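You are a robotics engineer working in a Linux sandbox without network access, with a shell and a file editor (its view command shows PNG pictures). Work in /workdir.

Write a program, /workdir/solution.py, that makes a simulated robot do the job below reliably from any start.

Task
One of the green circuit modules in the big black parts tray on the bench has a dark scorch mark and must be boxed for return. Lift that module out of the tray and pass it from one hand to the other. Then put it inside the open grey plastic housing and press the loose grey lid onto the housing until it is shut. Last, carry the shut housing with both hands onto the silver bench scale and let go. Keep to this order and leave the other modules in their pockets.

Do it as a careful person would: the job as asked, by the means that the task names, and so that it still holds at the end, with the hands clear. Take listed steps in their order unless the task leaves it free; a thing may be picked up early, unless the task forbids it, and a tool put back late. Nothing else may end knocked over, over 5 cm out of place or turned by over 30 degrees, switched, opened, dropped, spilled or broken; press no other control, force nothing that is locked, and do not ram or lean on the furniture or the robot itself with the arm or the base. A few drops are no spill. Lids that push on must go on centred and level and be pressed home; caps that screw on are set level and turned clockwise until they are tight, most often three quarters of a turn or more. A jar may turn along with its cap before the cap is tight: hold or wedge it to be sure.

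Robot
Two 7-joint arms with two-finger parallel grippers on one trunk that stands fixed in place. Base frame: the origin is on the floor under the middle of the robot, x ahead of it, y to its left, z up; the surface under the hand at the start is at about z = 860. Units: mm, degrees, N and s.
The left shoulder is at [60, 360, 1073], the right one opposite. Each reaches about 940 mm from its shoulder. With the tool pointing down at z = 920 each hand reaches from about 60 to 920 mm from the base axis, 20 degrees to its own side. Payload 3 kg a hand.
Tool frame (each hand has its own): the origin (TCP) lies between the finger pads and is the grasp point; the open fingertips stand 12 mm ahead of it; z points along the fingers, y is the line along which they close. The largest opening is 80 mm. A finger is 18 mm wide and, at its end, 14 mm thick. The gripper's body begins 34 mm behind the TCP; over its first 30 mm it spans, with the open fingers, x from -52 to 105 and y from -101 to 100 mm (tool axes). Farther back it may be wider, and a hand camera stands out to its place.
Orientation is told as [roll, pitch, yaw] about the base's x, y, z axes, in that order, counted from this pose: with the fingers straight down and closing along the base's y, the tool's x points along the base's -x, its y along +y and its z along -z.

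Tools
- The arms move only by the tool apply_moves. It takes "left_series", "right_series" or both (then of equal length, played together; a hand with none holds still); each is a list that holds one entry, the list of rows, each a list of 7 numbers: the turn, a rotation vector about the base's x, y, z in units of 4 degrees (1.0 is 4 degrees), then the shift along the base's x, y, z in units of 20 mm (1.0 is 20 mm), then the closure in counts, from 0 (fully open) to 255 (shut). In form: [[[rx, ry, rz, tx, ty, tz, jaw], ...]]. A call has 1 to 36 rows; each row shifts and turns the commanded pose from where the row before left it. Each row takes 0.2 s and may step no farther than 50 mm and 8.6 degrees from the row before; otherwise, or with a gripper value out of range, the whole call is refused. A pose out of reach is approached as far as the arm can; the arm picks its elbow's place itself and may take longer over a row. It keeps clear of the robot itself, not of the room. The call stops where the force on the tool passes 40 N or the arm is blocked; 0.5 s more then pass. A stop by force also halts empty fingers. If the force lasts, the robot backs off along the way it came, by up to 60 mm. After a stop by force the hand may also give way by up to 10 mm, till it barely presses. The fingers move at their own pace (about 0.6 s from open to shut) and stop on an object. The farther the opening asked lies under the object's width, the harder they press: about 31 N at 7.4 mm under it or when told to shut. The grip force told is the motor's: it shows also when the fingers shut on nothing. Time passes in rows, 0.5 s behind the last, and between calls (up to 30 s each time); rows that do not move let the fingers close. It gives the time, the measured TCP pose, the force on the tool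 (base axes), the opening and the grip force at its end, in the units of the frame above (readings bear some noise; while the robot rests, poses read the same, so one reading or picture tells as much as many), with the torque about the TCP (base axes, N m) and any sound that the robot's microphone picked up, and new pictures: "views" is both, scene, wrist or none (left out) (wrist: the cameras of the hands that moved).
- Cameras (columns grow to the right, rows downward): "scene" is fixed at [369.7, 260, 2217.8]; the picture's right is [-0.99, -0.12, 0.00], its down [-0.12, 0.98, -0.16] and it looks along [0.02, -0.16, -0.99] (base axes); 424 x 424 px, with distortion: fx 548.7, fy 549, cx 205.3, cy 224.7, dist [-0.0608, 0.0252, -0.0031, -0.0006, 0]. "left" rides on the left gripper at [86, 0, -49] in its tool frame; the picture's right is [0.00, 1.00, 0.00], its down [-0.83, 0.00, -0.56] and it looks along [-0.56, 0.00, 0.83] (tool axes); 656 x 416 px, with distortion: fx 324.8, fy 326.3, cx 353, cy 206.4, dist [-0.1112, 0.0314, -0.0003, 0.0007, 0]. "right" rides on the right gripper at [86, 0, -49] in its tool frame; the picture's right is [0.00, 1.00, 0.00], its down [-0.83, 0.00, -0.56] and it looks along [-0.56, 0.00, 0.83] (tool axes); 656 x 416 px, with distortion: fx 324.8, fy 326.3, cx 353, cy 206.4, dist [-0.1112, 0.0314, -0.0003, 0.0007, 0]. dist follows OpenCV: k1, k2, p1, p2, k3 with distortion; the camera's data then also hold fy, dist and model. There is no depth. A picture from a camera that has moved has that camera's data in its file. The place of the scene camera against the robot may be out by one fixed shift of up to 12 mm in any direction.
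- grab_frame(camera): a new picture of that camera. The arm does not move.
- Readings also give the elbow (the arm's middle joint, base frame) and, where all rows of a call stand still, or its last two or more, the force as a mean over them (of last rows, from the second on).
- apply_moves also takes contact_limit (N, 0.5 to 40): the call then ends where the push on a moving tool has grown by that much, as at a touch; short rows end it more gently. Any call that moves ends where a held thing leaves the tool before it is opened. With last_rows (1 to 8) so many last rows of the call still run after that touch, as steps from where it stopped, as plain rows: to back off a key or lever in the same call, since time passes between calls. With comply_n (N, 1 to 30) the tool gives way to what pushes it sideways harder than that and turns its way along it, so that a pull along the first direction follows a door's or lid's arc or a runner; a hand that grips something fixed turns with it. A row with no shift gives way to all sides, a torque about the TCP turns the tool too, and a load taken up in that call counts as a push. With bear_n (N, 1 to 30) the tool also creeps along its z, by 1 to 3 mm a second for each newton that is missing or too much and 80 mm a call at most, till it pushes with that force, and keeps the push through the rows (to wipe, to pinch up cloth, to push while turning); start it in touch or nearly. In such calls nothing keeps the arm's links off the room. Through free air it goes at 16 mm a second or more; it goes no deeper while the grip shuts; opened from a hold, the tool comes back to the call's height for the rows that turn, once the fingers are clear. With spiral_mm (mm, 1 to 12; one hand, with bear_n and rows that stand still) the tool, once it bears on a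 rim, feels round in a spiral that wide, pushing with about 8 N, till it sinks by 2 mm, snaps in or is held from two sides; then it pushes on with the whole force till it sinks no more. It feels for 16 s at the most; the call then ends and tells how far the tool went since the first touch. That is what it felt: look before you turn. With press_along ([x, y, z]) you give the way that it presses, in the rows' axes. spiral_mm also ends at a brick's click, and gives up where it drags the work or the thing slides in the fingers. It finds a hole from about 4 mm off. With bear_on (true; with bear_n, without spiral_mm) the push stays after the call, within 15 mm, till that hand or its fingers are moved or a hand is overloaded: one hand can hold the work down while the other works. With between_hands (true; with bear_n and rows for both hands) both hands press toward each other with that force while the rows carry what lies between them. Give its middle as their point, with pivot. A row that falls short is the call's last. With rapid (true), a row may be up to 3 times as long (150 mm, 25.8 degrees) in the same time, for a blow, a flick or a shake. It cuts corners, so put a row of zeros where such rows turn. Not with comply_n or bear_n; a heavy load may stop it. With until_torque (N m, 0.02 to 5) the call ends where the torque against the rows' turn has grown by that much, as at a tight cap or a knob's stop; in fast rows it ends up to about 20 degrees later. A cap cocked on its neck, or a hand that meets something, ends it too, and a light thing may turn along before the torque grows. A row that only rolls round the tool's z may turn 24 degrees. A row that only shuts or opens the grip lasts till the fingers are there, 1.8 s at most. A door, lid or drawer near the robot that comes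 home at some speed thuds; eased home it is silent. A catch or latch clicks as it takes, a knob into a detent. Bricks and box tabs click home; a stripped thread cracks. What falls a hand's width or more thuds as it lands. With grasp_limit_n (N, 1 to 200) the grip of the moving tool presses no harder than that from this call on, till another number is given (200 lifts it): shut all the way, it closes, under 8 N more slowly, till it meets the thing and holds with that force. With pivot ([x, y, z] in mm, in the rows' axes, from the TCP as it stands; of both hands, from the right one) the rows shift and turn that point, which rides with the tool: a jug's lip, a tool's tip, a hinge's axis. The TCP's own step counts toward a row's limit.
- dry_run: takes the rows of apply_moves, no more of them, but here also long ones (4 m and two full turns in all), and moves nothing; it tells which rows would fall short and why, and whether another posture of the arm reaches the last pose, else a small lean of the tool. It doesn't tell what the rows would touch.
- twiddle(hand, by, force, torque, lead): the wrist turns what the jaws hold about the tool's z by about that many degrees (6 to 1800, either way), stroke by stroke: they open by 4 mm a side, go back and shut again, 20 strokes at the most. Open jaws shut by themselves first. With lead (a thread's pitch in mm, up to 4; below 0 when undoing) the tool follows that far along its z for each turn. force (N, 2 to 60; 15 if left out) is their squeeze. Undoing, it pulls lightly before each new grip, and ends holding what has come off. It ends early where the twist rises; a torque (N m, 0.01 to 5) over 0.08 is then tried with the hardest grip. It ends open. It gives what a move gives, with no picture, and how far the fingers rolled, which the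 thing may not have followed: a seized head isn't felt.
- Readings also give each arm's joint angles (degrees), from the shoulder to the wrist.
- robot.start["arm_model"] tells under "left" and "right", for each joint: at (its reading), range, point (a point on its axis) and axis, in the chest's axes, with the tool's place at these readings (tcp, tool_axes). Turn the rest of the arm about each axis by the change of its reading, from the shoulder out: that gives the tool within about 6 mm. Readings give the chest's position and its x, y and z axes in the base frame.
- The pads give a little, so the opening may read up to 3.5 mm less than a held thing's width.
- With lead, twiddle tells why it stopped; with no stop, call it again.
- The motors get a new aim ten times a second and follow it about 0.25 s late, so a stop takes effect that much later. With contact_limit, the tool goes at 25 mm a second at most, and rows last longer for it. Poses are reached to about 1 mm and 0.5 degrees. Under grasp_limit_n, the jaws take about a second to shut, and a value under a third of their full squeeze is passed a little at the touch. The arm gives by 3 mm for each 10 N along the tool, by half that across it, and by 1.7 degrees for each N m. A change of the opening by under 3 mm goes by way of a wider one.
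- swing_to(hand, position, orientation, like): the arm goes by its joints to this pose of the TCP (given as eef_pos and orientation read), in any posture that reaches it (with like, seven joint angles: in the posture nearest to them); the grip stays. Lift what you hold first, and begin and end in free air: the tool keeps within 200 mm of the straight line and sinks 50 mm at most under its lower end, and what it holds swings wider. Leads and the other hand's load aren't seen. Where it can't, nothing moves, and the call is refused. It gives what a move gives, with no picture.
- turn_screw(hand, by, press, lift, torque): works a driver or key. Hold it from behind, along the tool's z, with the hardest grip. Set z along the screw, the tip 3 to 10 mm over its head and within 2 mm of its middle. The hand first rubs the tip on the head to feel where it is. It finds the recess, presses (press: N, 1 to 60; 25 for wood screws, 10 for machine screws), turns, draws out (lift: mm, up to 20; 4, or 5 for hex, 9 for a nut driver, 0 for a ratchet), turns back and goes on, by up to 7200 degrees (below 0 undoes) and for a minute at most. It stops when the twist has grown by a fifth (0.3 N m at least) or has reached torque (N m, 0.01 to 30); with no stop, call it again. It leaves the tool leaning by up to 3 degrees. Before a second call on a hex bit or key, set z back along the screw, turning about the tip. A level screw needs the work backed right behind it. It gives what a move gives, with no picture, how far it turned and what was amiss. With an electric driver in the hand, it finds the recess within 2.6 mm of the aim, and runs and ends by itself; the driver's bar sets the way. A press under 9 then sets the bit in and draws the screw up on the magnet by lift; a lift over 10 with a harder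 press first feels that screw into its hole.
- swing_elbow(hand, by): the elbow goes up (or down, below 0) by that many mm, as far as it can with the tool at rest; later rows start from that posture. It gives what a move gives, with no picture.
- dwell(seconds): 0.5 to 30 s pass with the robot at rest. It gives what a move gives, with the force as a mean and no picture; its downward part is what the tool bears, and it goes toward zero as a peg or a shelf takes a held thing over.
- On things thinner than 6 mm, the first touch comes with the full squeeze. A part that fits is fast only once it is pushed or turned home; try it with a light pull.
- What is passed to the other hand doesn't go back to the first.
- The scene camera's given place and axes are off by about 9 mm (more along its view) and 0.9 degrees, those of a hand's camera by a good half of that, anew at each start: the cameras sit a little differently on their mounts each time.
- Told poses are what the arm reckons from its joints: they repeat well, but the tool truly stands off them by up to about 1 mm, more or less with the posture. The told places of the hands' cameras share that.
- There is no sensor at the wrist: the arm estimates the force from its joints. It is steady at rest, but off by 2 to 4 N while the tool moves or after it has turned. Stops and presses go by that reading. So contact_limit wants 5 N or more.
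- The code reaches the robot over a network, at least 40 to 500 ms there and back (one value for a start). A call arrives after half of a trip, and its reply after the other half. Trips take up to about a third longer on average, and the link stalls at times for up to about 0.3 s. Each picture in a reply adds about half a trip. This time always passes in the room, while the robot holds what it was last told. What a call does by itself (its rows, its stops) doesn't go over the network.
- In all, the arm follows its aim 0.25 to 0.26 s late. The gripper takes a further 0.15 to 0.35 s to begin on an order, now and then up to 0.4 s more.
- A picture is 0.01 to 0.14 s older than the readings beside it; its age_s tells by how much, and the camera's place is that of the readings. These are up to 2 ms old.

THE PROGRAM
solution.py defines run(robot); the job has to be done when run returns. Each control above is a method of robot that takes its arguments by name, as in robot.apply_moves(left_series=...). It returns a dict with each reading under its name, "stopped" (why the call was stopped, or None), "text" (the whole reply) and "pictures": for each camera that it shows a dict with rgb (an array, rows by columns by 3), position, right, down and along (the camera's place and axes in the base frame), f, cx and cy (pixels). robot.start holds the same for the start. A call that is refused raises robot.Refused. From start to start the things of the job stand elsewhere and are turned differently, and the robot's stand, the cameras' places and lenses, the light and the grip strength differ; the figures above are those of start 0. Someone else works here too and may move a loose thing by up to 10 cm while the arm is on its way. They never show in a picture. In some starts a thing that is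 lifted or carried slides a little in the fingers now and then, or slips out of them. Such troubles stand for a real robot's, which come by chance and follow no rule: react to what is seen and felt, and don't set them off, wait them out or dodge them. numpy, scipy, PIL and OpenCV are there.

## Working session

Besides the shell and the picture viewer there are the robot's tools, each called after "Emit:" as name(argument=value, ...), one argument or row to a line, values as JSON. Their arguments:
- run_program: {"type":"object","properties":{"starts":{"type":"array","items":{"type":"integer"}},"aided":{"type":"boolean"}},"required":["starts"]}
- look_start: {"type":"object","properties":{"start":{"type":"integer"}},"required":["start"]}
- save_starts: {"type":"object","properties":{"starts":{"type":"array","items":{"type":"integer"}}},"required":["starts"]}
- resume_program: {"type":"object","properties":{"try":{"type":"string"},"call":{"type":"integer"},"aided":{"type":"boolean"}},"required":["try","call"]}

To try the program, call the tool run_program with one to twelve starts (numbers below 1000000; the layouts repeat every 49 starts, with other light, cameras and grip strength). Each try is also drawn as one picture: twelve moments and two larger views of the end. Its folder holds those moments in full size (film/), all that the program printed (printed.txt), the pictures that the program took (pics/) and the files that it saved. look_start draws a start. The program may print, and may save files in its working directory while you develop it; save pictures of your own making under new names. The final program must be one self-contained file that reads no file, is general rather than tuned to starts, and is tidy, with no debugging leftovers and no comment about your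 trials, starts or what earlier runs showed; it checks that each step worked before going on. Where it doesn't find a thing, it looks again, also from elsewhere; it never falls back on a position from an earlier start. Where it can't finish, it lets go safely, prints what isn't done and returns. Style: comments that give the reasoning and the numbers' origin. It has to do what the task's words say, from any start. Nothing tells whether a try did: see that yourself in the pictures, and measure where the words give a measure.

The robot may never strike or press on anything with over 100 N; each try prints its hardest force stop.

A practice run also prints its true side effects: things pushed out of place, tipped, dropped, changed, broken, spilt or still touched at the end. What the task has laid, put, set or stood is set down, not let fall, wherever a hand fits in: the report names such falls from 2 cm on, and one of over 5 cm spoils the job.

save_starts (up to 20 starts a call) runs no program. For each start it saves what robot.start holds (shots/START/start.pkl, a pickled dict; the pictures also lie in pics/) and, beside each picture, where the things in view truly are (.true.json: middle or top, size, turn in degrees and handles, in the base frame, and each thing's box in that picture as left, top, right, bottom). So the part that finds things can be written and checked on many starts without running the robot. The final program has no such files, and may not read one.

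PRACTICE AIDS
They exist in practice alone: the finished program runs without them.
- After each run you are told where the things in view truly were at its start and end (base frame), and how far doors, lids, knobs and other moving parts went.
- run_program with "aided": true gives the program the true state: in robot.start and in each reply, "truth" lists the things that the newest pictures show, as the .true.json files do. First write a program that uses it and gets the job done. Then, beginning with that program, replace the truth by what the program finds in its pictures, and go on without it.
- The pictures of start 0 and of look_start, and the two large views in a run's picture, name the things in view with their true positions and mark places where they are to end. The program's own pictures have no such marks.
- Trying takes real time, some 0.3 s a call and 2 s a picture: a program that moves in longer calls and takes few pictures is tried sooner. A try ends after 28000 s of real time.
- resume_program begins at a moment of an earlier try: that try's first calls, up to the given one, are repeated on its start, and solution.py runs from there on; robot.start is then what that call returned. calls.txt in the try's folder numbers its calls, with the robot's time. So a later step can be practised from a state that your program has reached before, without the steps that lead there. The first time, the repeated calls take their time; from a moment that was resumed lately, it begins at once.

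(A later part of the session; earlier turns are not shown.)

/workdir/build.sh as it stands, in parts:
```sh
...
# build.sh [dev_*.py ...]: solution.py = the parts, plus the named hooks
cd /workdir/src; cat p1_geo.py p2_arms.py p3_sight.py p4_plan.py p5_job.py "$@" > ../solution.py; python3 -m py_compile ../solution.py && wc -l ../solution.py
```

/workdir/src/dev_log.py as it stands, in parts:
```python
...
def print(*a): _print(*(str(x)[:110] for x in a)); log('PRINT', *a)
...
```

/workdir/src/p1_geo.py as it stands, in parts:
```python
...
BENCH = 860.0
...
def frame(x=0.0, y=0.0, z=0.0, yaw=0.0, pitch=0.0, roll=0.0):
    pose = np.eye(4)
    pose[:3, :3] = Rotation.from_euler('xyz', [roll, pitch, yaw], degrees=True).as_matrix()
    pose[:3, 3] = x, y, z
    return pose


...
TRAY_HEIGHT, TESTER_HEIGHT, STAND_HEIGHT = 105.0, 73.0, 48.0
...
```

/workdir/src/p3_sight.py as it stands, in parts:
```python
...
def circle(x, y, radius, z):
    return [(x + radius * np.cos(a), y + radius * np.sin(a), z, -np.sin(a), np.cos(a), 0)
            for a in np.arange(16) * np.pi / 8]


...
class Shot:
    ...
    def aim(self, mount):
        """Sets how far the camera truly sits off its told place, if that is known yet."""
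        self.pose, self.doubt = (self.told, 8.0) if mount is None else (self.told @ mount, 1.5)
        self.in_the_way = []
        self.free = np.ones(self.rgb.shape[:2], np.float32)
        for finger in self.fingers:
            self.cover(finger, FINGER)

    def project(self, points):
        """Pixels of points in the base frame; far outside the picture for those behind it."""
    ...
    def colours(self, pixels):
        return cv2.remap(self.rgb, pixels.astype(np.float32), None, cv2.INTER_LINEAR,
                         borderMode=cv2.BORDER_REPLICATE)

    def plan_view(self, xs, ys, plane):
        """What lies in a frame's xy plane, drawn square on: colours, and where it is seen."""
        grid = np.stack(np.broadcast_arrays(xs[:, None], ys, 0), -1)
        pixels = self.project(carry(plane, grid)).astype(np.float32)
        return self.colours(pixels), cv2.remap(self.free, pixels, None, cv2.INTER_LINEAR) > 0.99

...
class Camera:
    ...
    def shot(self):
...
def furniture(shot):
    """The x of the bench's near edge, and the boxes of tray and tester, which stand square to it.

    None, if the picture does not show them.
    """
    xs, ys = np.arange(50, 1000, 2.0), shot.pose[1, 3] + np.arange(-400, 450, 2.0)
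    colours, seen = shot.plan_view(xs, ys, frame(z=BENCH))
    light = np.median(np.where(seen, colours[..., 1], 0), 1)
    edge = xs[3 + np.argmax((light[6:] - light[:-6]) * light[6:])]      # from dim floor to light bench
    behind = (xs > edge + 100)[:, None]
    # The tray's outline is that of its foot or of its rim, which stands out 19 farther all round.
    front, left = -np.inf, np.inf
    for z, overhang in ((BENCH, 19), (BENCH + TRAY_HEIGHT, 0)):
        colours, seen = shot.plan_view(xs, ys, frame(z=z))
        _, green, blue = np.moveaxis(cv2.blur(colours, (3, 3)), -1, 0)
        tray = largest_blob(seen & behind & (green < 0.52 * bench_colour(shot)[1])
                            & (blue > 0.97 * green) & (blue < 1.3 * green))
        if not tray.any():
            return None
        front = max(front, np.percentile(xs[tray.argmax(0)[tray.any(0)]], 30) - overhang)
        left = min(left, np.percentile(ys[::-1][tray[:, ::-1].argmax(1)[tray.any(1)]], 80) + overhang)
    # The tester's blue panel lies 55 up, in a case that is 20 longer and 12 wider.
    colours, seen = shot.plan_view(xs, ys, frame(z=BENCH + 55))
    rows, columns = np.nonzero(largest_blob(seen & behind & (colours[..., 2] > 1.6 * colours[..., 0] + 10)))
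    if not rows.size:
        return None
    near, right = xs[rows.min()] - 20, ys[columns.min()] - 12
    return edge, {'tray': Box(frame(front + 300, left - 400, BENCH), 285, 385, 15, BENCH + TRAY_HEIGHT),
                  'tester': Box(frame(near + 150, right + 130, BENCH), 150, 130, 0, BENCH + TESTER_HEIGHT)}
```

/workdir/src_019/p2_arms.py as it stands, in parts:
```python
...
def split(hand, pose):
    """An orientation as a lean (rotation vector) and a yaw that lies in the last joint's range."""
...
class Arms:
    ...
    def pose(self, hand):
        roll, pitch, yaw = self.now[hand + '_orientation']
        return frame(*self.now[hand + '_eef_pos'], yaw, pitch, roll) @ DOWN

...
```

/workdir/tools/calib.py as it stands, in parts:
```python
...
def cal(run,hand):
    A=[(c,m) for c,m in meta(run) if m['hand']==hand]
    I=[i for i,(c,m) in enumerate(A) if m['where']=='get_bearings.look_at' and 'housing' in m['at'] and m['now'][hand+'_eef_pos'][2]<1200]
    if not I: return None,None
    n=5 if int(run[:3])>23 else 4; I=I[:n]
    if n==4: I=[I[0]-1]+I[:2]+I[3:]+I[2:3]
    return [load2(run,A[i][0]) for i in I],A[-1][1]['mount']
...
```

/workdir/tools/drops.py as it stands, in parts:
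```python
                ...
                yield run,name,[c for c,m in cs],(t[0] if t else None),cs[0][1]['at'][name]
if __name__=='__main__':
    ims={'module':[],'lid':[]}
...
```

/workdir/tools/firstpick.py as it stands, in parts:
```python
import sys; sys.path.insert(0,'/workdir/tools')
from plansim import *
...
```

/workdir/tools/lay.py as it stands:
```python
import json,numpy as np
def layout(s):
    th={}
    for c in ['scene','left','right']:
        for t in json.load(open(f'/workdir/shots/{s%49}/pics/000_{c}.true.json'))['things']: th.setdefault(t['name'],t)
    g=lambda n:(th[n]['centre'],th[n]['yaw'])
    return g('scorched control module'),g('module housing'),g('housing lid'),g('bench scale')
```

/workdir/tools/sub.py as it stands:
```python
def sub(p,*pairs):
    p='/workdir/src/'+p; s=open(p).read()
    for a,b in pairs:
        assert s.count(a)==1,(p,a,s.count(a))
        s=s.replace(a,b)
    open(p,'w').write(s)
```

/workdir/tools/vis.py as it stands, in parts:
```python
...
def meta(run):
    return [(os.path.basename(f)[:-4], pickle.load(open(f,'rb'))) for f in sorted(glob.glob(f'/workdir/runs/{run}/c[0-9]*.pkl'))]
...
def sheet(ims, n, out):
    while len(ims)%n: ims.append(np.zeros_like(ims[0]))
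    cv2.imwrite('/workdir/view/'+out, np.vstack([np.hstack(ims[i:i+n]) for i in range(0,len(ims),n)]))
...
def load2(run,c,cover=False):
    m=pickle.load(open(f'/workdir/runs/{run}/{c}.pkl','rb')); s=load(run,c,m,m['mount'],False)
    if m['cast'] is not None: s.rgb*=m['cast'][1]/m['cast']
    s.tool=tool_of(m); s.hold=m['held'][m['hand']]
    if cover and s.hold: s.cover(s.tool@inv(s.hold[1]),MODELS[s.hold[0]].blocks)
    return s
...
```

```bash
cd /workdir; python3 tools/ev.py '028_start20[012]' | cut -c1-200 | awk '!/SEARCH.*Q0.00/ || n++<6' | head -90; for s in 201 202; do grep -h -o -E "(DROPPED.*|(module|lid) \(\[[^)]*\))" runs/028_start$s/log.txt | tail -5; done
```

```text
== 028_start200
37 spot scale 1 q0.82 err [0.5 2.5 2.1] yaw -0.4 tilt 0.9/0 cpu 1
39 furniture err: edge 4 front 12 left 13 tester -17 -1
42 slide (array([ -1.3, -24. , 0. , 0. , 0. , -50. ]), 3.5) cpu 1
48 t128 make_room.grasp.feel 13 l [448, 71, 910] F[2, 1, 2] w24.7 STOP row 8 (left hand): touch
PRINT Setback: the fingers met something on their way to the housing
54 slide (array([ -1.6, -36. , 0. , 0. , 0. , -50. ]), 3.5) cpu 2
73 spot module 1 q0.64 err [ 0.7 -0.8 3.3] yaw -0 tilt 0.2/0 cpu 0
81 t207 pass_over.travel.move 24 l [476, -9, 1005] F[-3, -2, -3] w0 STOP row 22 (left hand): the held thing left the tool
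PRINT Setback: a move was stopped (row 22 (left hand): the held thing left the tool
89 confirm module q0.00 err [ 15.1 -32.8 53.6] yaw -12.4 tilt 1.7/0
99 SEARCH module 8 Q0.51 e [ 0.2 1. -1.6] yaw 0.3 tilt 0.8/0 cpu 103
99 GRIP module [-28. 43. 20.] w 15.6 pitch 14 lean 15
104 t285 pick_module.pick.take_up.grasp.feel 12 l [498, 17, 917] F[0, 1, -2] w29.9 STOP row 3 (left hand): touch
PRINT Setback: the fingers met something on their way to the module
113 GRIP module [-28. 43. 20.] w 15.6 pitch 14 lean 14
117 t310 pick_module.pick.take_up.grasp.move 5 l [499, 16, 922] F[-2, 0, -1] w29.9 STOP row 5 (left hand): the force on the tool passed its limit at 40 N (the readings are from after the
PRINT Setback: a move was stopped (row 5 (left hand): the force on the tool passed its limit at 40 N (the readings are from after the stop)
126 GRIP module [ 28. -18.5 2. ] w 73.5 pitch 0 lean 0
143 GRIP module [-28. 43. 20.] w 15.6 pitch 14 lean 14
161 t409 park.move 14 l [450, 274, 1072] F[0, 1, 0] w30.8 STOP row 8 (right hand): the held thing left the tool
PRINT Setback: a move was stopped (row 8 (right hand): the held thing left the tool
171 confirm module q0.00 err [ 4.4 0.2 44.7] yaw -2.2 tilt 2.5/0
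181 SEARCH module 8 Q0.55 e [ 0.2 1.5 -1. ] yaw 0 tilt 0.9/0 cpu 109
189 GRIP module [-15. 43. 18.] w 15.6 pitch 0 lean 1
198 t524 pick_module.pick.set_down.feel 17 r [464, -42, 891] F[-2, 0, 0] w15.6 STOP row 17 (right hand): touch
207 GRIP module [ 28. -18.5 4. ] w 73.5 pitch 17 lean 17
210 track module q0.52 err [-2.6 -0.1 0.2] yaw -0.9 tilt 1.4/0 moved [-1.7 -0.5 0.4 0.3 -0.4 -0.5]
221 in_hand module side q0.34 err [-1.2 -0.4 2.4] yaw -0.9 tilt 17.9/18 vs nominal [ 2.5 0.1 -0.9 -0.4 -3.9 -0.1]
225 check_housing housing q0.38 err [-0.6 0.3 0.5] yaw 0.1 tilt 0.6/0 moved [ 0.1 -0.1 -0.1 0.1 -0.4 0.1]
246 t633 shut_lid 12 r [491, -48, 1017] F[-1, -1, -1] w50.8 HEARD thud
PRINT Setback: injected drop
255 confirm lid q0.00 err [-54.2 -39.7 47.8] yaw -8.5 tilt 1.2/0
265 SEARCH lid 8 Q0.68 e [0.4 1. 0.4] yaw 0.2 tilt 0.1/0 cpu 120
265 GRIP lid [-16. 44.3 -3. ] w 25 pitch 18 lean 18
276 t744 shut_lid.pick.set_down.feel 17 r [396, -35, 879] F[2, 0, 1] w27.4 STOP row 17 (right hand): touch
287 GRIP lid [33.5 45.6 -5. ] w 43 pitch 18 lean 18
308 t822 shut_lid.put_lid_on.feel 11 r [491, 71, 909] F[-1, -1, 0] w42.8 STOP row 5 (right hand): touch
313 t834 shut_lid.press_lid.feel 13 r [484, 128, 916] F[1, 1, 2] w0 STOP row 12 (right hand): touch HEARD snap
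314 proud -0
cpu 401.820657293
== 028_start201
34 spot lid 0 cpu 2
43 furniture err: edge 2 front 5 left 3 tester -17 -5
46 slide (array([ -5.3, -122.3, 0. , 0. , 0. , 0. ]), 3.5) cpu 1
79 pass_over module side q0.39 err [0.2 1.5 1.7] yaw -0.1 tilt 1.1/1 moved [-1.5 0.3 0.3 -0. -0.2 -0.1]
87 t243 box_module 8 r [431, -51, 1029] F[-1, 0, 0] w80.1 HEARD thud
PRINT Setback: injected drop
96 confirm module q0.00 err [ -34.9 -151. 64.5] yaw 50.4 tilt 4.9/170
106 SEARCH module 8 Q0.00 e [-136.7 63.6 61. ] yaw 149 tilt 0/170 cpu 102
106 SEARCH module back 8 Q0.18 e [-2.7 5.4 18.4] yaw 3.9 tilt 19.5/170 cpu 73
112 confirm module q0.00 err [ -48.4 -140.1 63.6] yaw 52 tilt 1.6/170
120 SEARCH module 7 Q0.00 e [ 6.7 -1.9 38.1] yaw 149 tilt 0/170 cpu 95
120 SEARCH module back 7 Q0.33 e [-0.3 -1.5 2.5] yaw 179.4 tilt 10.1/170 cpu 77
126 confirm module q0.00 err [ -32.8 -143.9 57.7] yaw 50.1 tilt 3.6/170
136 SEARCH module 8 Q0.00 e [-266.7 63.6 61. ] yaw 149 tilt 0/170 cpu 104
136 SEARCH module back 8 Q0.00 e [-266.7 63.6 41. ] yaw 149 tilt 0/170 cpu 91
142 confirm module q0.00 err [ -48.3 -150.4 54.5] yaw 50.6 tilt 6.9/170
152 SEARCH module 8 Q0.00 e [-136.7 213.6 61. ] yaw 149 tilt 0/170 cpu 119
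152 SEARCH module back 8 Q0.00 e [-136.7 213.6 41. ] yaw 149 tilt 0/170 cpu 84
158 confirm module q0.00 err [ -48.3 -149.5 63.8] yaw 51.8 tilt 3.6/170
PRINT Setback: the module is nowhere to be seen
173 confirm module q0.00 err [ -30.9 -150.3 55.6] yaw 50.1 tilt 1.5/170
183 SEARCH module back 8 Q0.22 e [-1.4 4.6 11.6] yaw 3.9 tilt 15.5/170 cpu 87
189 confirm module q0.00 err [ -46. -139.9 61.7] yaw 52.3 tilt 2.2/170
197 SEARCH module back 7 Q0.34 e [-0.4 -1.4 2.4] yaw 179.3 tilt 10.1/170 cpu 76
203 confirm module q0.00 err [ -33. -143.7 57. ] yaw 50.2 tilt 4.4/170
219 confirm module q0.00 err [ -48.5 -150. 54.3] yaw 50.7 tilt 7.1/170
235 confirm module q0.00 err [ -48.8 -150.4 62.7] yaw 51.9 tilt 4/170
243 SEARCH module 7 Q0.10 e [-1.6 87.1 29.3] yaw -59 tilt 62.4/170 cpu 103
249 confirm module q0.00 err [ -49.9 -144.7 63.5] yaw 50.5 tilt 1.4/170
259 SEARCH module back 8 Q0.31 e [-1. -1.7 2.3] yaw 179.4 tilt 9.9/170 cpu 83
PRINT Setback: the module is nowhere to be seen
268 confirm module q0.00 err [ -29.9 -151.1 56. ] yaw 49.9 tilt 3.9/170
278 SEARCH module 8 Q0.09 e [199.9 54.4 67.3] yaw -97.2 tilt 60.2/170 cpu 97
278 SEARCH module back 8 Q0.22 e [-1.7 4.9 11.8] yaw 3.9 tilt 14.5/170 cpu 73
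284 confirm module q0.00 err [ -45.4 -141. 61.1] yaw 52 tilt 2.9/170
292 SEARCH module back 7 Q0.34 e [-0.4 -1.5 2.7] yaw 179.2 tilt 9.7/170 cpu 74
298 confirm module q0.00 err [ -33.4 -143.3 56.8] yaw 50.4 tilt 4.1/170
314 confirm module q0.00 err [ -48.9 -150. 55. ] yaw 50.8 tilt 6.7/170
330 confirm module q0.00 err [ -46.1 -150.2 64. ] yaw 51.2 tilt 3/170
PRINT Setback: the module is nowhere to be seen
PRINT Not done: passing the module and putting it in the housing; shutting the lid; carrying the housing onto the scale
cpu 2869.584062309
== 028_start202
39 furniture err: edge 0 front -1 left 15 tester -19 -2
42 slide (array([ 0., 0., 0., 0., 0., -30.]), 3.5) cpu 2
82 t224 box_module 9 r [458, 26, 1032] F[0, -3, 0] w80 HEARD thud
PRINT Setback: injected drop
91 confirm module q0.00 err [-12.5 -3.5 16.4] yaw -21.4 tilt 8.6/21
lid ([500.0, -180.0, 913.0], -90.0, 0)
module ([550.0, 1.0, 958.0], -90.0, 1)
DROPPED module [449.3 -23.4 915. ]
module ([586.0, -87.0, 869.0], -149.0, 170)
lid ([517.0, -146.0, 906.0], -145.0, 9)
module ([491.0, 42.0, 977.0], -123.0, 16)
module ([491.0, 41.0, 897.0], -122.0, 15)
module ([487.0, 42.0, 879.0], -123.0, 0)
DROPPED lid [437.9  75.8 915. ]
lid ([371.0, -46.0, 865.0], 56.0, 180)
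```

View /workdir/runs/028_start201/film.png

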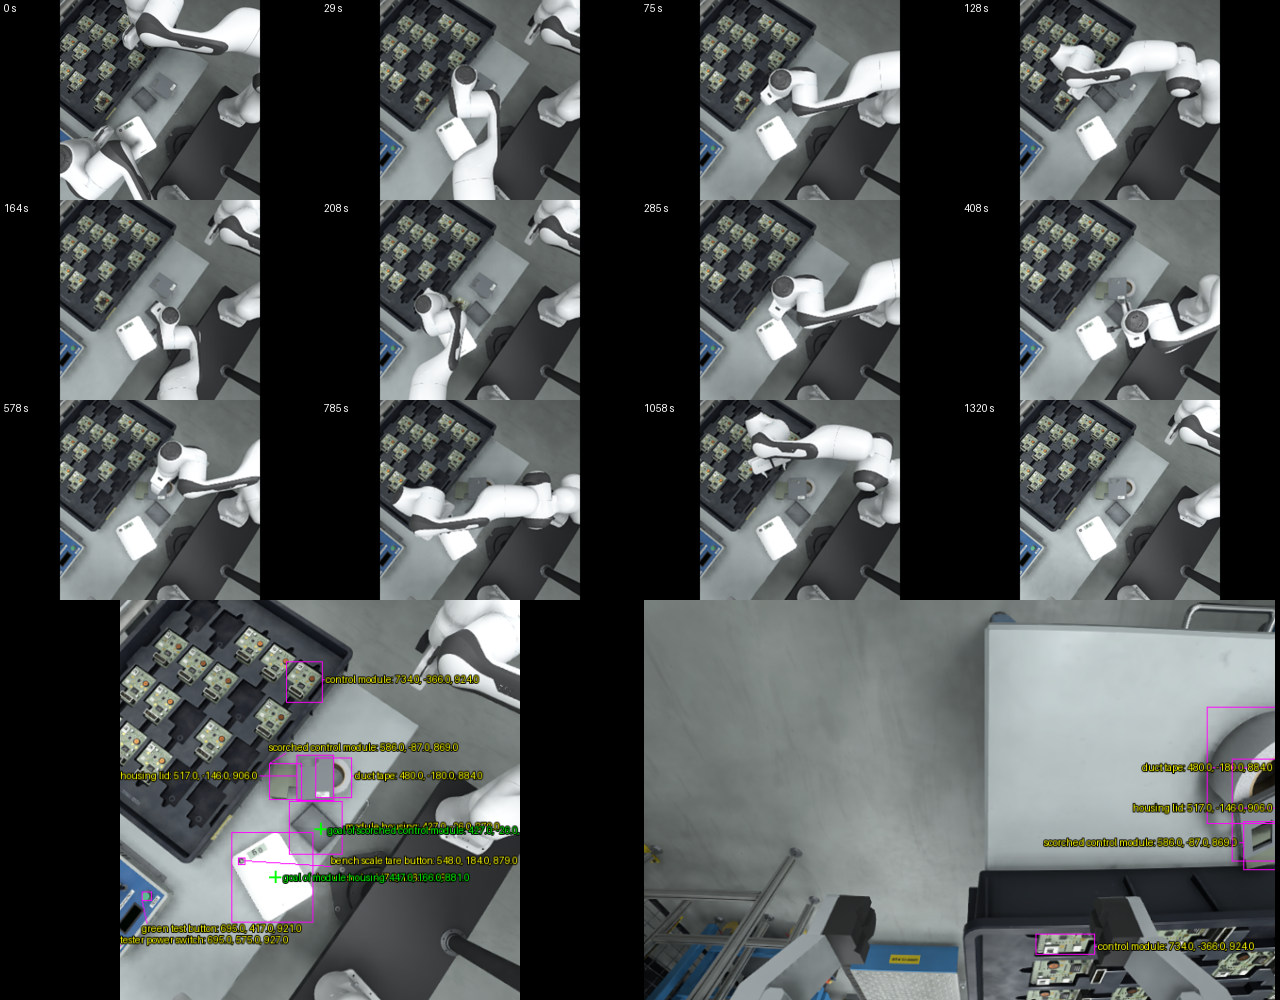

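View /workdir/runs/028_start202/film.png

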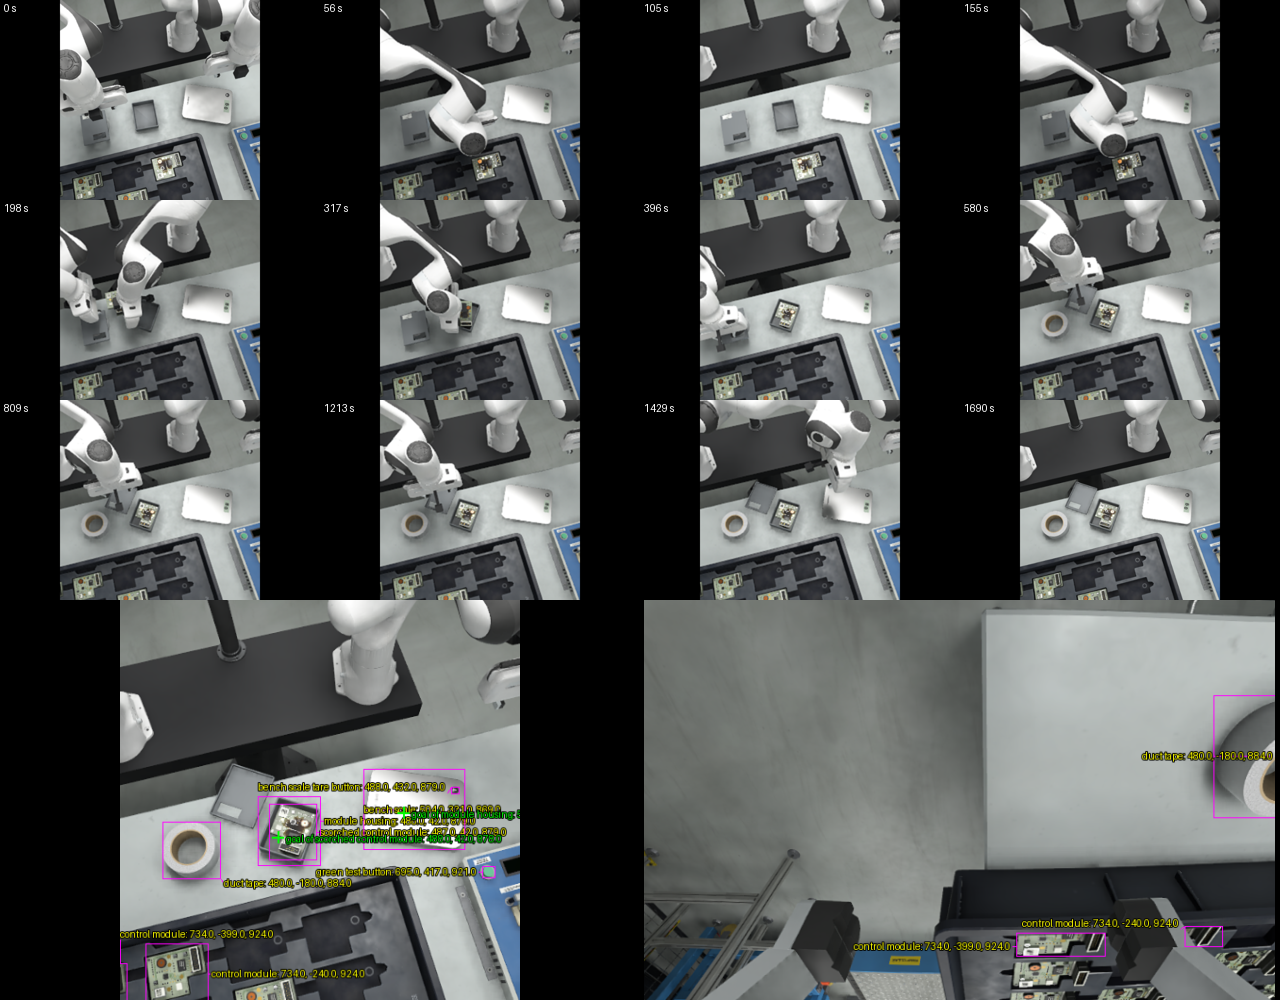

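```bash
cd /workdir; sed -n '/^39 /,/^56 /p' runs/028_start200/log.txt | cut -c1-280 | grep -v -E "look_at\.(travel|jaws)"; echo ...; sed -n '/^99 /,/^132 /p' runs/028_start200/log.txt | cut -c1-280 | grep -v -E "look_at\.(travel|jaws)" | sed 's/box_module.pick_module.pick.//'; grep -h "furniture err" runs/01[789]_*/log.txt runs/02[478]_*/log.txt | awk '{print $6}' | sort -n | uniq -c | tr '\n' ';'; echo; grep -h "furniture err" runs/01[789]_*/log.txt runs/02[478]_*/log.txt | awk '{print $8}' | sort -n | uniq -c | tr '\n' ';'; cat tools/vis.py
```

```text
39 PIC left get_bearings.locate.look_at  
    spot scale 1 q0.79 err [-1.7  0.2  0.3] yaw -0.0 tilt 0.5/0 cpu 0
    mounts [-2.9  2.  -5.2  0.2 -0.2  0.1] [-1.6 -0.5 -5.8  0.4 -0.5 -0.1]
    furniture err: edge 4 front 12 left 13 tester -17 -1
STATE 39
42 PIC right box_module.locate.look_at  
    spot housing 1 q0.87 err [0.2 1.2 0.5] yaw 0.1 tilt 0.0/0 cpu 0
    slide (array([ -1.3, -24. ,   0. ,   0. ,   0. , -50. ]), 3.5) cpu 1
43 t116 box_module.make_room.grasp.jaws 6 l [421, 530, 1112] F[-2, 1, 2] w24.7 J[-26, -28, 1, 141, 0, 67, -26]  
44 t120 box_module.make_room.grasp.travel.park.move 14 r [420, -500, 1111] F[-2, -2, -2] w80.1 J[-4, -32, -16, 142, -9, 68, -14]  
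45 t123 box_module.make_room.grasp.travel.move 14 l [448, 70, 986] F[-3, -1, 1] w24.7 J[10, -5, 27, 137, 3, 47, -52]  
46 PIC left box_module.make_room.grasp  
    track housing q0.78 err [-0.4  1.   0.2] yaw 0.2 tilt 0.2/0 moved [-0.6 -0.1 -0.3  0.1  0.2  0.2]
47 t126 box_module.make_room.grasp.move 8 l [447, 71, 924] F[-3, -1, -2] w24.7 J[10, 3, 27, 140, -2, 38, -48]  
48 t128 box_module.make_room.grasp.feel 13 l [448, 71, 910] F[2, 1, 2] w24.7 J[10, 5, 27, 140, -4, 35, -47] STOP stopped in row 8 (left hand): the force on the tool changed by as much as was asked; the commanded pose now li 
PRINT Setback: the fingers met something on their way to the housing
49 t130 start_over.back_off 8 l [447, 71, 1003] F[2, 0, 1] w24.7 J[10, -7, 26, 136, 4, 49, -53] r [420, -500, 1205] F[-2, -3, -4] w80.1 J[-3, -32, -14, 130, -8, 82, -14]  
STATE 49
52 PIC right box_module.locate.look_at  | housing ([521.0, 131.0, 879.0], 93.0, 0) 
    spot housing 1 q0.83 err [0.1 0.5 0. ] yaw -0.4 tilt 0.4/0 cpu 0
54 PIC right box_module.locate.look_at  
    spot housing 1 q0.85 err [0.3 0.7 0.6] yaw -0.4 tilt 0.0/0 cpu 0
    slide (array([ -1.6, -36. ,   0. ,   0. ,   0. , -50. ]), 3.5) cpu 2
55 t143 box_module.make_room.grasp.jaws 6 l [420, 530, 1112] F[3, 2, 2] w24.7 J[-25, -28, -1, 140, 0, 68, -25]  
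56 t146 box_module.make_room.grasp.travel.park.move 14 r [420, -500, 1112] F[-1, -1, -2] w80.1 J[-6, -31, -14, 142, -8, 68, -14]  
...
99 PIC left take_up.inspect.look_at  
    SEARCH module 8 Q0.51 e [ 0.2  1.  -1.6] yaw 0.3 tilt 0.8/0 cpu 103
    GRIP module [-28.  43.  20.] w 15.6 pitch 14 lean 15
100 t276 take_up.grasp.jaws 6 l [466, -39, 1076] F[-3, -2, -4] w29.9 J[-10, 7, 57, 113, -6, 64, -132]  
101 t282 take_up.grasp.travel.move 23 l [498, 16, 954] F[-3, -1, -2] w29.9 J[-14, 10, 50, 133, 4, 29, -45]  
102 PIC left take_up.grasp  
    track module q0.52 err [-0.3  0.7 -0.2] yaw 0.2 tilt 0.9/0 moved [-0.5 -0.4  1.4 -0.4 -0.1 -0.1]
103 t284 take_up.grasp.move 5 l [497, 17, 918] F[-2, -3, -2] w29.9 J[-10, 15, 46, 134, -2, 24, -41]  
104 t285 take_up.grasp.feel 12 l [498, 17, 917] F[0, 1, -2] w29.9 J[-9, 15, 45, 134, -3, 24, -40] STOP stopped in row 3 (left hand): the force on the tool changed by as much as was asked; the commanded pose now li 
PRINT Setback: the fingers met something on their way to the module
105 t287 start_over.back_off 8 l [497, 17, 1006] F[0, 0, -1] w29.9 J[-16, 2, 52, 131, 13, 37, -50] r [419, -499, 1200] F[0, 0, -4] w80.1 J[-5, -32, -12, 130, -7, 82, -14]  
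STATE 105
109 PIC left take_up.inspect.look_at  
111 PIC left take_up.inspect.look_at  
113 PIC left take_up.inspect.look_at  
    confirm module q0.54 err [ 0.5  0.8 -0.7] yaw 0.3 tilt 0.7/0
    GRIP module [-28.  43.  20.] w 15.6 pitch 14 lean 14
114 t304 take_up.grasp.jaws 6 l [455, -30, 1024] F[0, 2, -1] w29.9 J[-6, 8, 55, 120, -24, 58, -77]  
115 t308 take_up.grasp.travel.move 19 l [496, 15, 956] F[-1, 2, 0] w29.9 J[-14, 10, 52, 133, 2, 29, -43]  
116 PIC left take_up.grasp  
    track module q0.53 err [ 0.   0.4 -0.4] yaw 0.1 tilt 0.7/0 moved [-0.4 -0.6  0.3 -0.8 -0.5 -0.2]
117 t310 take_up.grasp.move 5 l [499, 16, 922] F[-2, 0, -1] w29.9 J[-11, 15, 47, 134, -4, 25, -40] STOP stopped in row 5 (left hand): the force on the tool passed its limit at 40 N (the readings are from after the  
PRINT Setback: a move was stopped (stopped in row 5 (left hand): the force on the tool passed its limit at 40 N (the readings are from after the stop); the commanded pose is now the measured one)
118 t312 start_over.back_off 7 l [498, 16, 1005] F[0, 1, -1] w29.9 J[-18, 3, 54, 131, 12, 37, -49] r [420, -501, 1196] F[0, -2, -3] w80.1 J[-5, -32, -12, 131, -7, 81, -15]  
STATE 118
122 PIC left take_up.inspect.look_at  
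124 PIC left take_up.inspect.look_at  
126 PIC left take_up.inspect.look_at  
    confirm module q0.54 err [ 0.5  1.  -1.1] yaw 0.3 tilt 0.5/0
    GRIP module [ 28.  -18.5   2. ] w 73.5 pitch 0 lean 0
127 t329 take_up.grasp.jaws 6 l [454, -31, 1023] F[0, 2, 0] w80.1 J[-7, 8, 57, 121, -24, 58, -76]  
128 t333 take_up.grasp.travel.move 20 l [451, -55, 938] F[0, 3, 0] w80.1 J[0, 20, 48, 122, -20, 46, -16]  
129 PIC left take_up.grasp  
    track module q0.61 err [-0.1  0.6 -0.3] yaw 0.4 tilt 0.8/0 moved [-0.6 -0.4  0.8  0.1 -0.3  0.1]
130 t335 take_up.grasp.move 5 l [451, -56, 902] F[-1, 1, 0] w80.1 J[2, 24, 46, 122, -26, 43, -12]  
131 t338 take_up.grasp.feel 13 l [451, -55, 874] F[0, 0, 1] w80.1 J[4, 27, 42, 122, -30, 40, -10]  
132 t340 take_up.grasp.shut_on.jaws 6 l [451, -55, 874] F[0, -1, 0] w73.4 J[4, 27, 42, 122, -30, 40, -10]  
      1 -19;      3 -13;      1 -12;      1 -10;      1 -9;      1 -7;      2 -5;      7 -4;      6 -3;      5 -2;     10 -1;      1 0;      6 1;      2 2;      1 3;      1 5;      1 6;      1 7;      1 9;      1 11;      1 12;      1 17;      1 20;      1 24;      1 28;
      1 -212;      5 -3;      3 -2;      7 -1;      4 0;      4 1;      5 2;      3 3;      1 5;      2 7;      1 8;      2 10;      2 11;      2 13;      5 14;      2 15;      3 16;      2 17;      1 18;      1 19;      2 20;import pickle, glob, os, sys, time, cv2, numpy as np
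for _p in ('p1_geo','p2_arms','p3_sight'): exec(open(f'/workdir/src/{_p}.py').read())
np.set_printoptions(precision=1, suppress=True, linewidth=200)
TRUE = {'module': 'scorched control module', 'housing': 'module housing', 'shut housing': 'module housing', 'lid': 'housing lid', 'scale': 'bench scale'}
DZ = {'module': -15, 'housing': -19, 'shut housing': -19, 'lid': 5, 'scale': -9}
RUNS = sorted(os.path.basename(d) for d in glob.glob('/workdir/runs/012_*')) + ['011_start0']
def meta(run):
    return [(os.path.basename(f)[:-4], pickle.load(open(f,'rb'))) for f in sorted(glob.glob(f'/workdir/runs/{run}/c[0-9]*.pkl'))]
def tool_of(m, h=None):
    h = h or m['hand']; r,p,y = m['now'][h+'_orientation']; return frame(*m['now'][h+'_eef_pos'], y,p,r) @ DOWN
def load(run, c, m=None, mount=None, wb=True):
    m = m or pickle.load(open(f'/workdir/runs/{run}/{c}.pkl','rb'))
    if mount is None:
        f=f'/workdir/runs/{run}/mount.pkl'
        mount = pickle.load(open(f,'rb'))[m['hand']] if os.path.exists(f) else np.eye(4)
    pic = dict(m['cam'], rgb=cv2.imread(f'/workdir/runs/{run}/{c}.png')[:,:,::-1])
    s = Shot(pic, tool_of(m), m['now'][m['hand']+'_gripper_width'], mount); s.rgb/=(tint(run,m['hand']) if wb else 1); s.m = m; s.tag=f'{run[4:]}/{c}'
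    return s
def true(m, name):
    for t in m['truth'] or []:
        if t['name'] == TRUE[name]: return frame(*t['centre'], t['yaw']) @ frame(z=DZ[name]), t['tilt']
    return None, None
def err(P, T, name=''):
    if name=='housing' and abs(wrap(yaw_of(P)-yaw_of(T)))>90: T = T @ frame(yaw=180)
    return untwist(inv(T) @ P)
def draw(s, items, sc=2, text='', crop=None):
    im = cv2.resize(np.clip(s.rgb[:,:,::-1],0,255).astype(np.uint8), None, fx=sc, fy=sc, interpolation=cv2.INTER_CUBIC)
    cs,_ = cv2.findContours((s.free<0.5).astype(np.uint8), cv2.RETR_LIST, cv2.CHAIN_APPROX_NONE)
    cv2.drawContours(im, [(c*sc).astype(np.int32) for c in cs], -1, (255,128,0), 1)
    for M,P,col in items:
        uv = s.project(carry(P, M.points)); k = s.sees(M.points,P,M.blocks)
        for u,v in uv[k]:
            cv2.circle(im, (int(((u+.5)*sc-.5)*16), int(((v+.5)*sc-.5)*16)), 12, col, -1, cv2.LINE_AA, 4)
    if crop:
        M,P,_=items[0]; c=(np.median(s.project(carry(P,M.points)),0)*sc).astype(int); w,h=crop
        x=int(np.clip(c[0]-w//2,0,im.shape[1]-w)); y=int(np.clip(c[1]-h//2,0,im.shape[0]-h)); im=im[y:y+h,x:x+w].copy()
    cv2.putText(im, s.tag+' '+text, (5,15), 0, 0.5, (0,0,255), 1)
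    return im
def sheet(ims, n, out):
    while len(ims)%n: ims.append(np.zeros_like(ims[0]))
    cv2.imwrite('/workdir/view/'+out, np.vstack([np.hstack(ims[i:i+n]) for i in range(0,len(ims),n)]))
def rect(s, P, z, half, res=0.25, grid=10):
    u=np.arange(-half[0],half[0],res); v=np.arange(half[1],-half[1],-res)
    X=np.stack(np.broadcast_arrays(u[None,:],v[:,None],z),-1).astype(float)
    return cv2.remap(s.rgb, s.project(carry(P,X)).astype(np.float32), None, cv2.INTER_CUBIC)[:,:,::-1]
def grid_on(im, half, res=0.25, grid=10):
    im=np.clip(im,0,255).astype(np.uint8).copy(); o=im.copy()
    for g in range(-(half[0]//grid)*grid,half[0],grid):
        i=int(round((g+half[0])/res)); cv2.line(o,(i,0),(i,im.shape[0]),(0,255,255),1); cv2.putText(im,str(g),(i,10),0,0.35,(0,0,255))
    for g in range(-(half[1]//grid)*grid,half[1],grid):
        i=int(round((half[1]-g)/res)); cv2.line(o,(0,i),(im.shape[1],i),(0,255,255),1); cv2.putText(im,str(g),(0,i),0,0.35,(0,0,255))
    return cv2.addWeighted(im,.8,o,.2,0)

_T={}
def tint(run,hand):
    if (run,hand) not in _T:
        c,m=[(c,m) for c,m in meta(run) if m['hand']==hand][0]; b=bench_colour(load(run,c,m,np.eye(4),False)); _T[run,hand]=b/b[1]
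    return _T[run,hand]

Shot.shows=lambda s,px: cv2.remap(s.free, px.astype(np.float32), None, cv2.INTER_LINEAR) > 0.99
def load2(run,c,cover=False):
    m=pickle.load(open(f'/workdir/runs/{run}/{c}.pkl','rb')); s=load(run,c,m,m['mount'],False)
    if m['cast'] is not None: s.rgb*=m['cast'][1]/m['cast']
    s.tool=tool_of(m); s.hold=m['held'][m['hand']]
    if cover and s.hold: s.cover(s.tool@inv(s.hold[1]),MODELS[s.hold[0]].blocks)
    return s
def each(pattern,where):
    for run in sorted(os.path.basename(d) for d in glob.glob('/workdir/runs/'+pattern)):
        for c,m in meta(run):
            if m['where'].endswith(where): yield run,c,m
```

```bash
cd /workdir; export OMP_NUM_THREADS=1; rm -f view/*.png; cat > tools/furn.py <<'E'
import sys; sys.path.insert(0,'/workdir/tools')
from vis import *
from lay import layout
def cases(pats=('01[789]_*','02[478]_*')):
    for p in pats:
        for d in sorted(glob.glob('/workdir/runs/'+p)):
            run=os.path.basename(d); M=meta(run)
            L=[m for c,m in M if m['hand']=='left' and m['mount'] is not None]
            if not L: continue
            c,m=[(c,m) for c,m in M if m['where']=='get_bearings.look_at'][0]
            s=load2(run,c); s.aim(L[0]['mount']); (mo,_),_,(l,_),_=layout(int(run.split('start')[1])%49)
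            yield run,s,mo,l
if __name__=='__main__':
    ims=[]
    for run,s,mo,l in cases():
        r=furniture(s); T=r[1]['tray']; f=T.pose[0,3]-300-(mo[0]-94); e=T.pose[1,3]+400-mo[1]-160
        if f>6 or f<-12:
            print(run,f,e)
            im=np.clip(s.rgb[:,:,::-1]*1.0,0,255).astype(np.uint8).copy()
            im=(255*(im/255.)**0.7).astype(np.uint8)
            for z,o,col in ((965,0,(0,0,255)),(860,19,(0,255,0))):
                P=np.array([(mo[0]-94+o,y,z) for y in np.arange(mo[1]+160-o,mo[1]-600,-20)]+[(x,mo[1]+160-o,z) for x in np.arange(mo[0]-94+o,mo[0]+400,20)])
                for u,v in s.project(P): cv2.circle(im,(int(u),int(v)),1,col,-1)
            cv2.putText(im,f'{run} {f:.0f} {e:.0f}',(5,15),0,0.5,(0,0,255),1); ims.append(im)
    sheet(ims[:6],2,'furn1.png')
E
python3 tools/furn.py
```

```text
017_start4 20.0 17.521216352951797
017_start58 27.799999999999955 2.4329864119392823
017_start60 26.399999999999977 7.74998125506778
027_start199 -19.0 -0.5064970335693602
027_start234 12.399999999999977 1.3172327694517776
027_start237 -15.0 -2.748116274235656
027_start239 21.0 -1.1850261573297303
028_start200 12.0 13.035527578016968
028_start201 6.399999999999977 3.3350337830958665
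028_start204 12.0 1.5485571749462679
028_start205 24.600000000000023 0.44765277961391803
028_start207 16.799999999999955 -0.816949597418386
```

View /workdir/view/furn1.png

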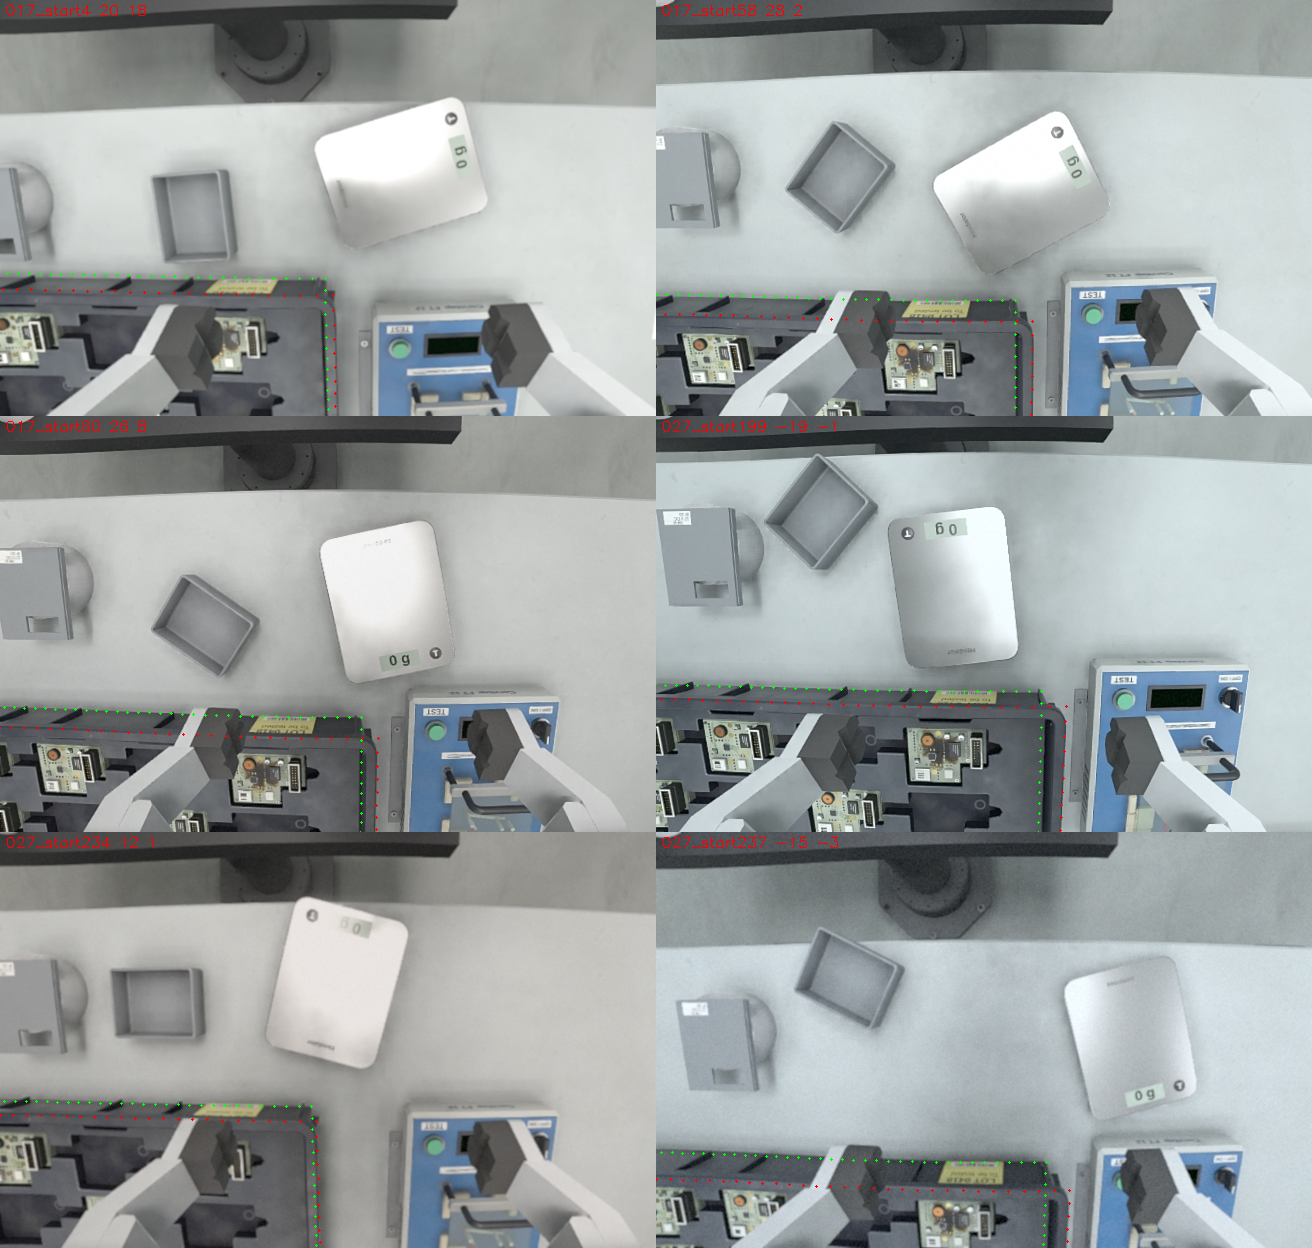

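```bash
cd /workdir; export OMP_NUM_THREADS=1; cp -r src src_028; python3 - <<'E'
import sys; sys.path.insert(0,'tools')
from sub import sub
sub('p3_sight.py',('''    colours, seen = shot.plan_view(xs, ys, frame(z=BENCH))
    light = np.median(np.where(seen, colours[..., 1], 0), 1)
    edge = xs[3 + np.argmax((light[6:] - light[:-6]) * light[6:])]      # from dim floor to light bench
    behind = (xs > edge + 100)[:, None]
    # The tray's outline is that of its foot or of its rim, which stands out 19 farther all round.
    front, left = -np.inf, np.inf
    for z, overhang in ((BENCH, 19), (BENCH + TRAY_HEIGHT, 0)):
''','''    colours, seen = shot.plan_view(xs, ys, frame(z=BENCH))
    bench = np.where(seen, colours[..., 1], 0)
    light = np.median(bench, 1)
    edge = xs[3 + np.argmax((light[6:] - light[:-6]) * light[6:])]      # from dim floor to light bench
    behind = (xs > edge + 100)[:, None]
    # The tray's outline is that of its foot or of its rim, which stands out 16 farther all round.
    left = np.inf
    for z, overhang in ((BENCH, 16), (BENCH + TRAY_HEIGHT, 0)):
'''),('''        front = max(front, np.percentile(xs[tray.argmax(0)[tray.any(0)]], 30) - overhang)
        left = min(left, np.percentile(ys[::-1][tray[:, ::-1].argmax(1)[tray.any(1)]], 80) + overhang)
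''','''        left = min(left, np.percentile(ys[::-1][tray[:, ::-1].argmax(1)[tray.any(1)]], 80) + overhang)
    # Its front is seen down to the foot: the step from light bench to black, along all its length.
    light = np.percentile(bench[:, (ys > left - 420) & (ys < left - 40)], 60, axis=1)
    front = xs[3 + np.argmax((light[:-6] - light[6:]) * (light[6:] > 0) * behind[6:, 0])] - 16
'''))
E
python3 - <<'E'
import sys; sys.path.insert(0,'/workdir/tools')
from furn import *
F=[];E=[];T_=[]
for run,s,mo,l in cases(('01[4789]_*','02[3478]_*')):
    r=furniture(s); T=r[1]['tray']; f=T.pose[0,3]-300-(mo[0]-94); e=T.pose[1,3]+400-mo[1]-160; F.append(round(f)); E.append(round(e))
    B=r[1]['tester']; T_.append((round(B.pose[0,3]-150-l[0]-157),round(B.pose[1,3]-130-l[1]-560)))
    if abs(f)>5 or abs(e)>20 or e<-5: print(run,f,e)
print(sorted(F));print(sorted(E));print(sorted(t[0] for t in T_));print(sorted(t[1] for t in T_))
E
```

```text
014_start1 104.0 3.3000000000000114
014_start20 -6.0 -2.8000000000000114
014_start24 294.0 5.5
014_start28 8.0 14.800000000000011
014_start36 7.0 -1.6000000000000227
014_start4 159.0 14.699999999999989
014_start40 -10.0 -4.699999999999989
014_start47 166.0 -1.6000000000000227
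014_start5 156.0 10.100000000000023
017_start24 -6.0 1.8769395197421659
017_start4 9.0 17.521216352951797
017_start47 162.0 1.0809412395098548
017_start59 155.0 2.2098494327044023
018_start112 152.0 1.4982079785729638
018_start113 8.0 1.9356661885308881
018_start123 158.0 -2.9531723651977586
019_start113 6.0 1.9968151544596822
019_start123 158.0 -1.7913083686419213
019_start177 -2.0 -212.11638618830813
019_start178 177.0 1.1384261541812748
019_start180 9.0 -0.8613268882766079
023_start188 -8.0 -1.022760186328469
023_start189 274.0 0.03258979046739796
023_start193 157.0 9.176039360710092
023_start196 -6.0 -2.287053247515587
023_start197 -10.0 4.755610161861
023_start198 -6.0 9.932465141293449
024_start197 -18.0 5.832976877726139
027_start180 9.0 -1.6213683831608705
027_start235 155.0 -1.286562678810867
027_start238 158.0 0.719287925493461
027_start241 267.0 2.101473103539547
027_start242 151.0 9.846591061726201
027_start244 -8.0 0.4346989276269255
028_start200 165.0 13.035527578016968
028_start206 157.0 -0.6722126404405344
[-18, -10, -10, -8, -8, -6, -6, -6, -6, -5, -5, -4, -4, -4, -4, -4, -4, -4, -4, -4, -4, -3, -3, -3, -3, -3, -3, -3, -3, -2, -2, -2, -2, -2, -2, -2, -2, -2, -1, 0, 0, 0, 0, 0, 0, 0, 0, 1, 2, 2, 2, 2, 2, 4, 4, 5, 6, 7, 8, 8, 9, 9, 9, 104, 151, 152, 155, 155, 156, 157, 157, 158, 158, 158, 159, 162, 165, 166, 177, 267, 274, 294]
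[-212, -5, -3, -3, -3, -3, -3, -3, -2, -2, -2, -2, -2, -2, -2, -1, -1, -1, -1, -1, -1, -1, -1, -1, -1, 0, 0, 0, 0, 0, 0, 1, 1, 1, 1, 1, 1, 1, 2, 2, 2, 2, 2, 2, 2, 2, 2, 3, 3, 3, 4, 5, 5, 5, 6, 6, 6, 6, 7, 8, 9, 9, 10, 10, 10, 10, 10, 11, 11, 12, 13, 13, 14, 14, 15, 15, 15, 15, 17, 17, 18, 20]
[-31, -29, -25, -25, -23, -21, -21, -21, -21, -21, -21, -21, -21, -21, -21, -21, -21, -21, -21, -19, -19, -19, -19, -19, -19, -19, -19, -19, -19, -19, -19, -19, -19, -19, -19, -19, -19, -19, -19, -19, -19, -19, -19, -17, -17, -17, -17, -17, -17, -17, -17, -17, -17, -17, -17, -17, -17, -17, -17, -17, -17, -17, -17, -17, -15, -15, -15, -15, -13, -13, -13, -11, -11, -11, -3, -1, -1, -1, -1, -1, 1, 31]
[-12, -9, -7, -7, -6, -6, -6, -6, -6, -6, -6, -5, -5, -5, -5, -5, -5, -5, -5, -5, -4, -4, -4, -4, -4, -4, -4, -4, -4, -4, -4, -4, -4, -4, -4, -4, -4, -4, -4, -4, -4, -3, -3, -3, -3, -3, -3, -3, -3, -3, -3, -3, -3, -3, -3, -2, -2, -2, -2, -2, -2, -2, -2, -2, -2, -2, -2, -2, -2, -2, -1, -1, -1, -1, -1, 0, 0, 2, 37, 37, 38, 40]
```

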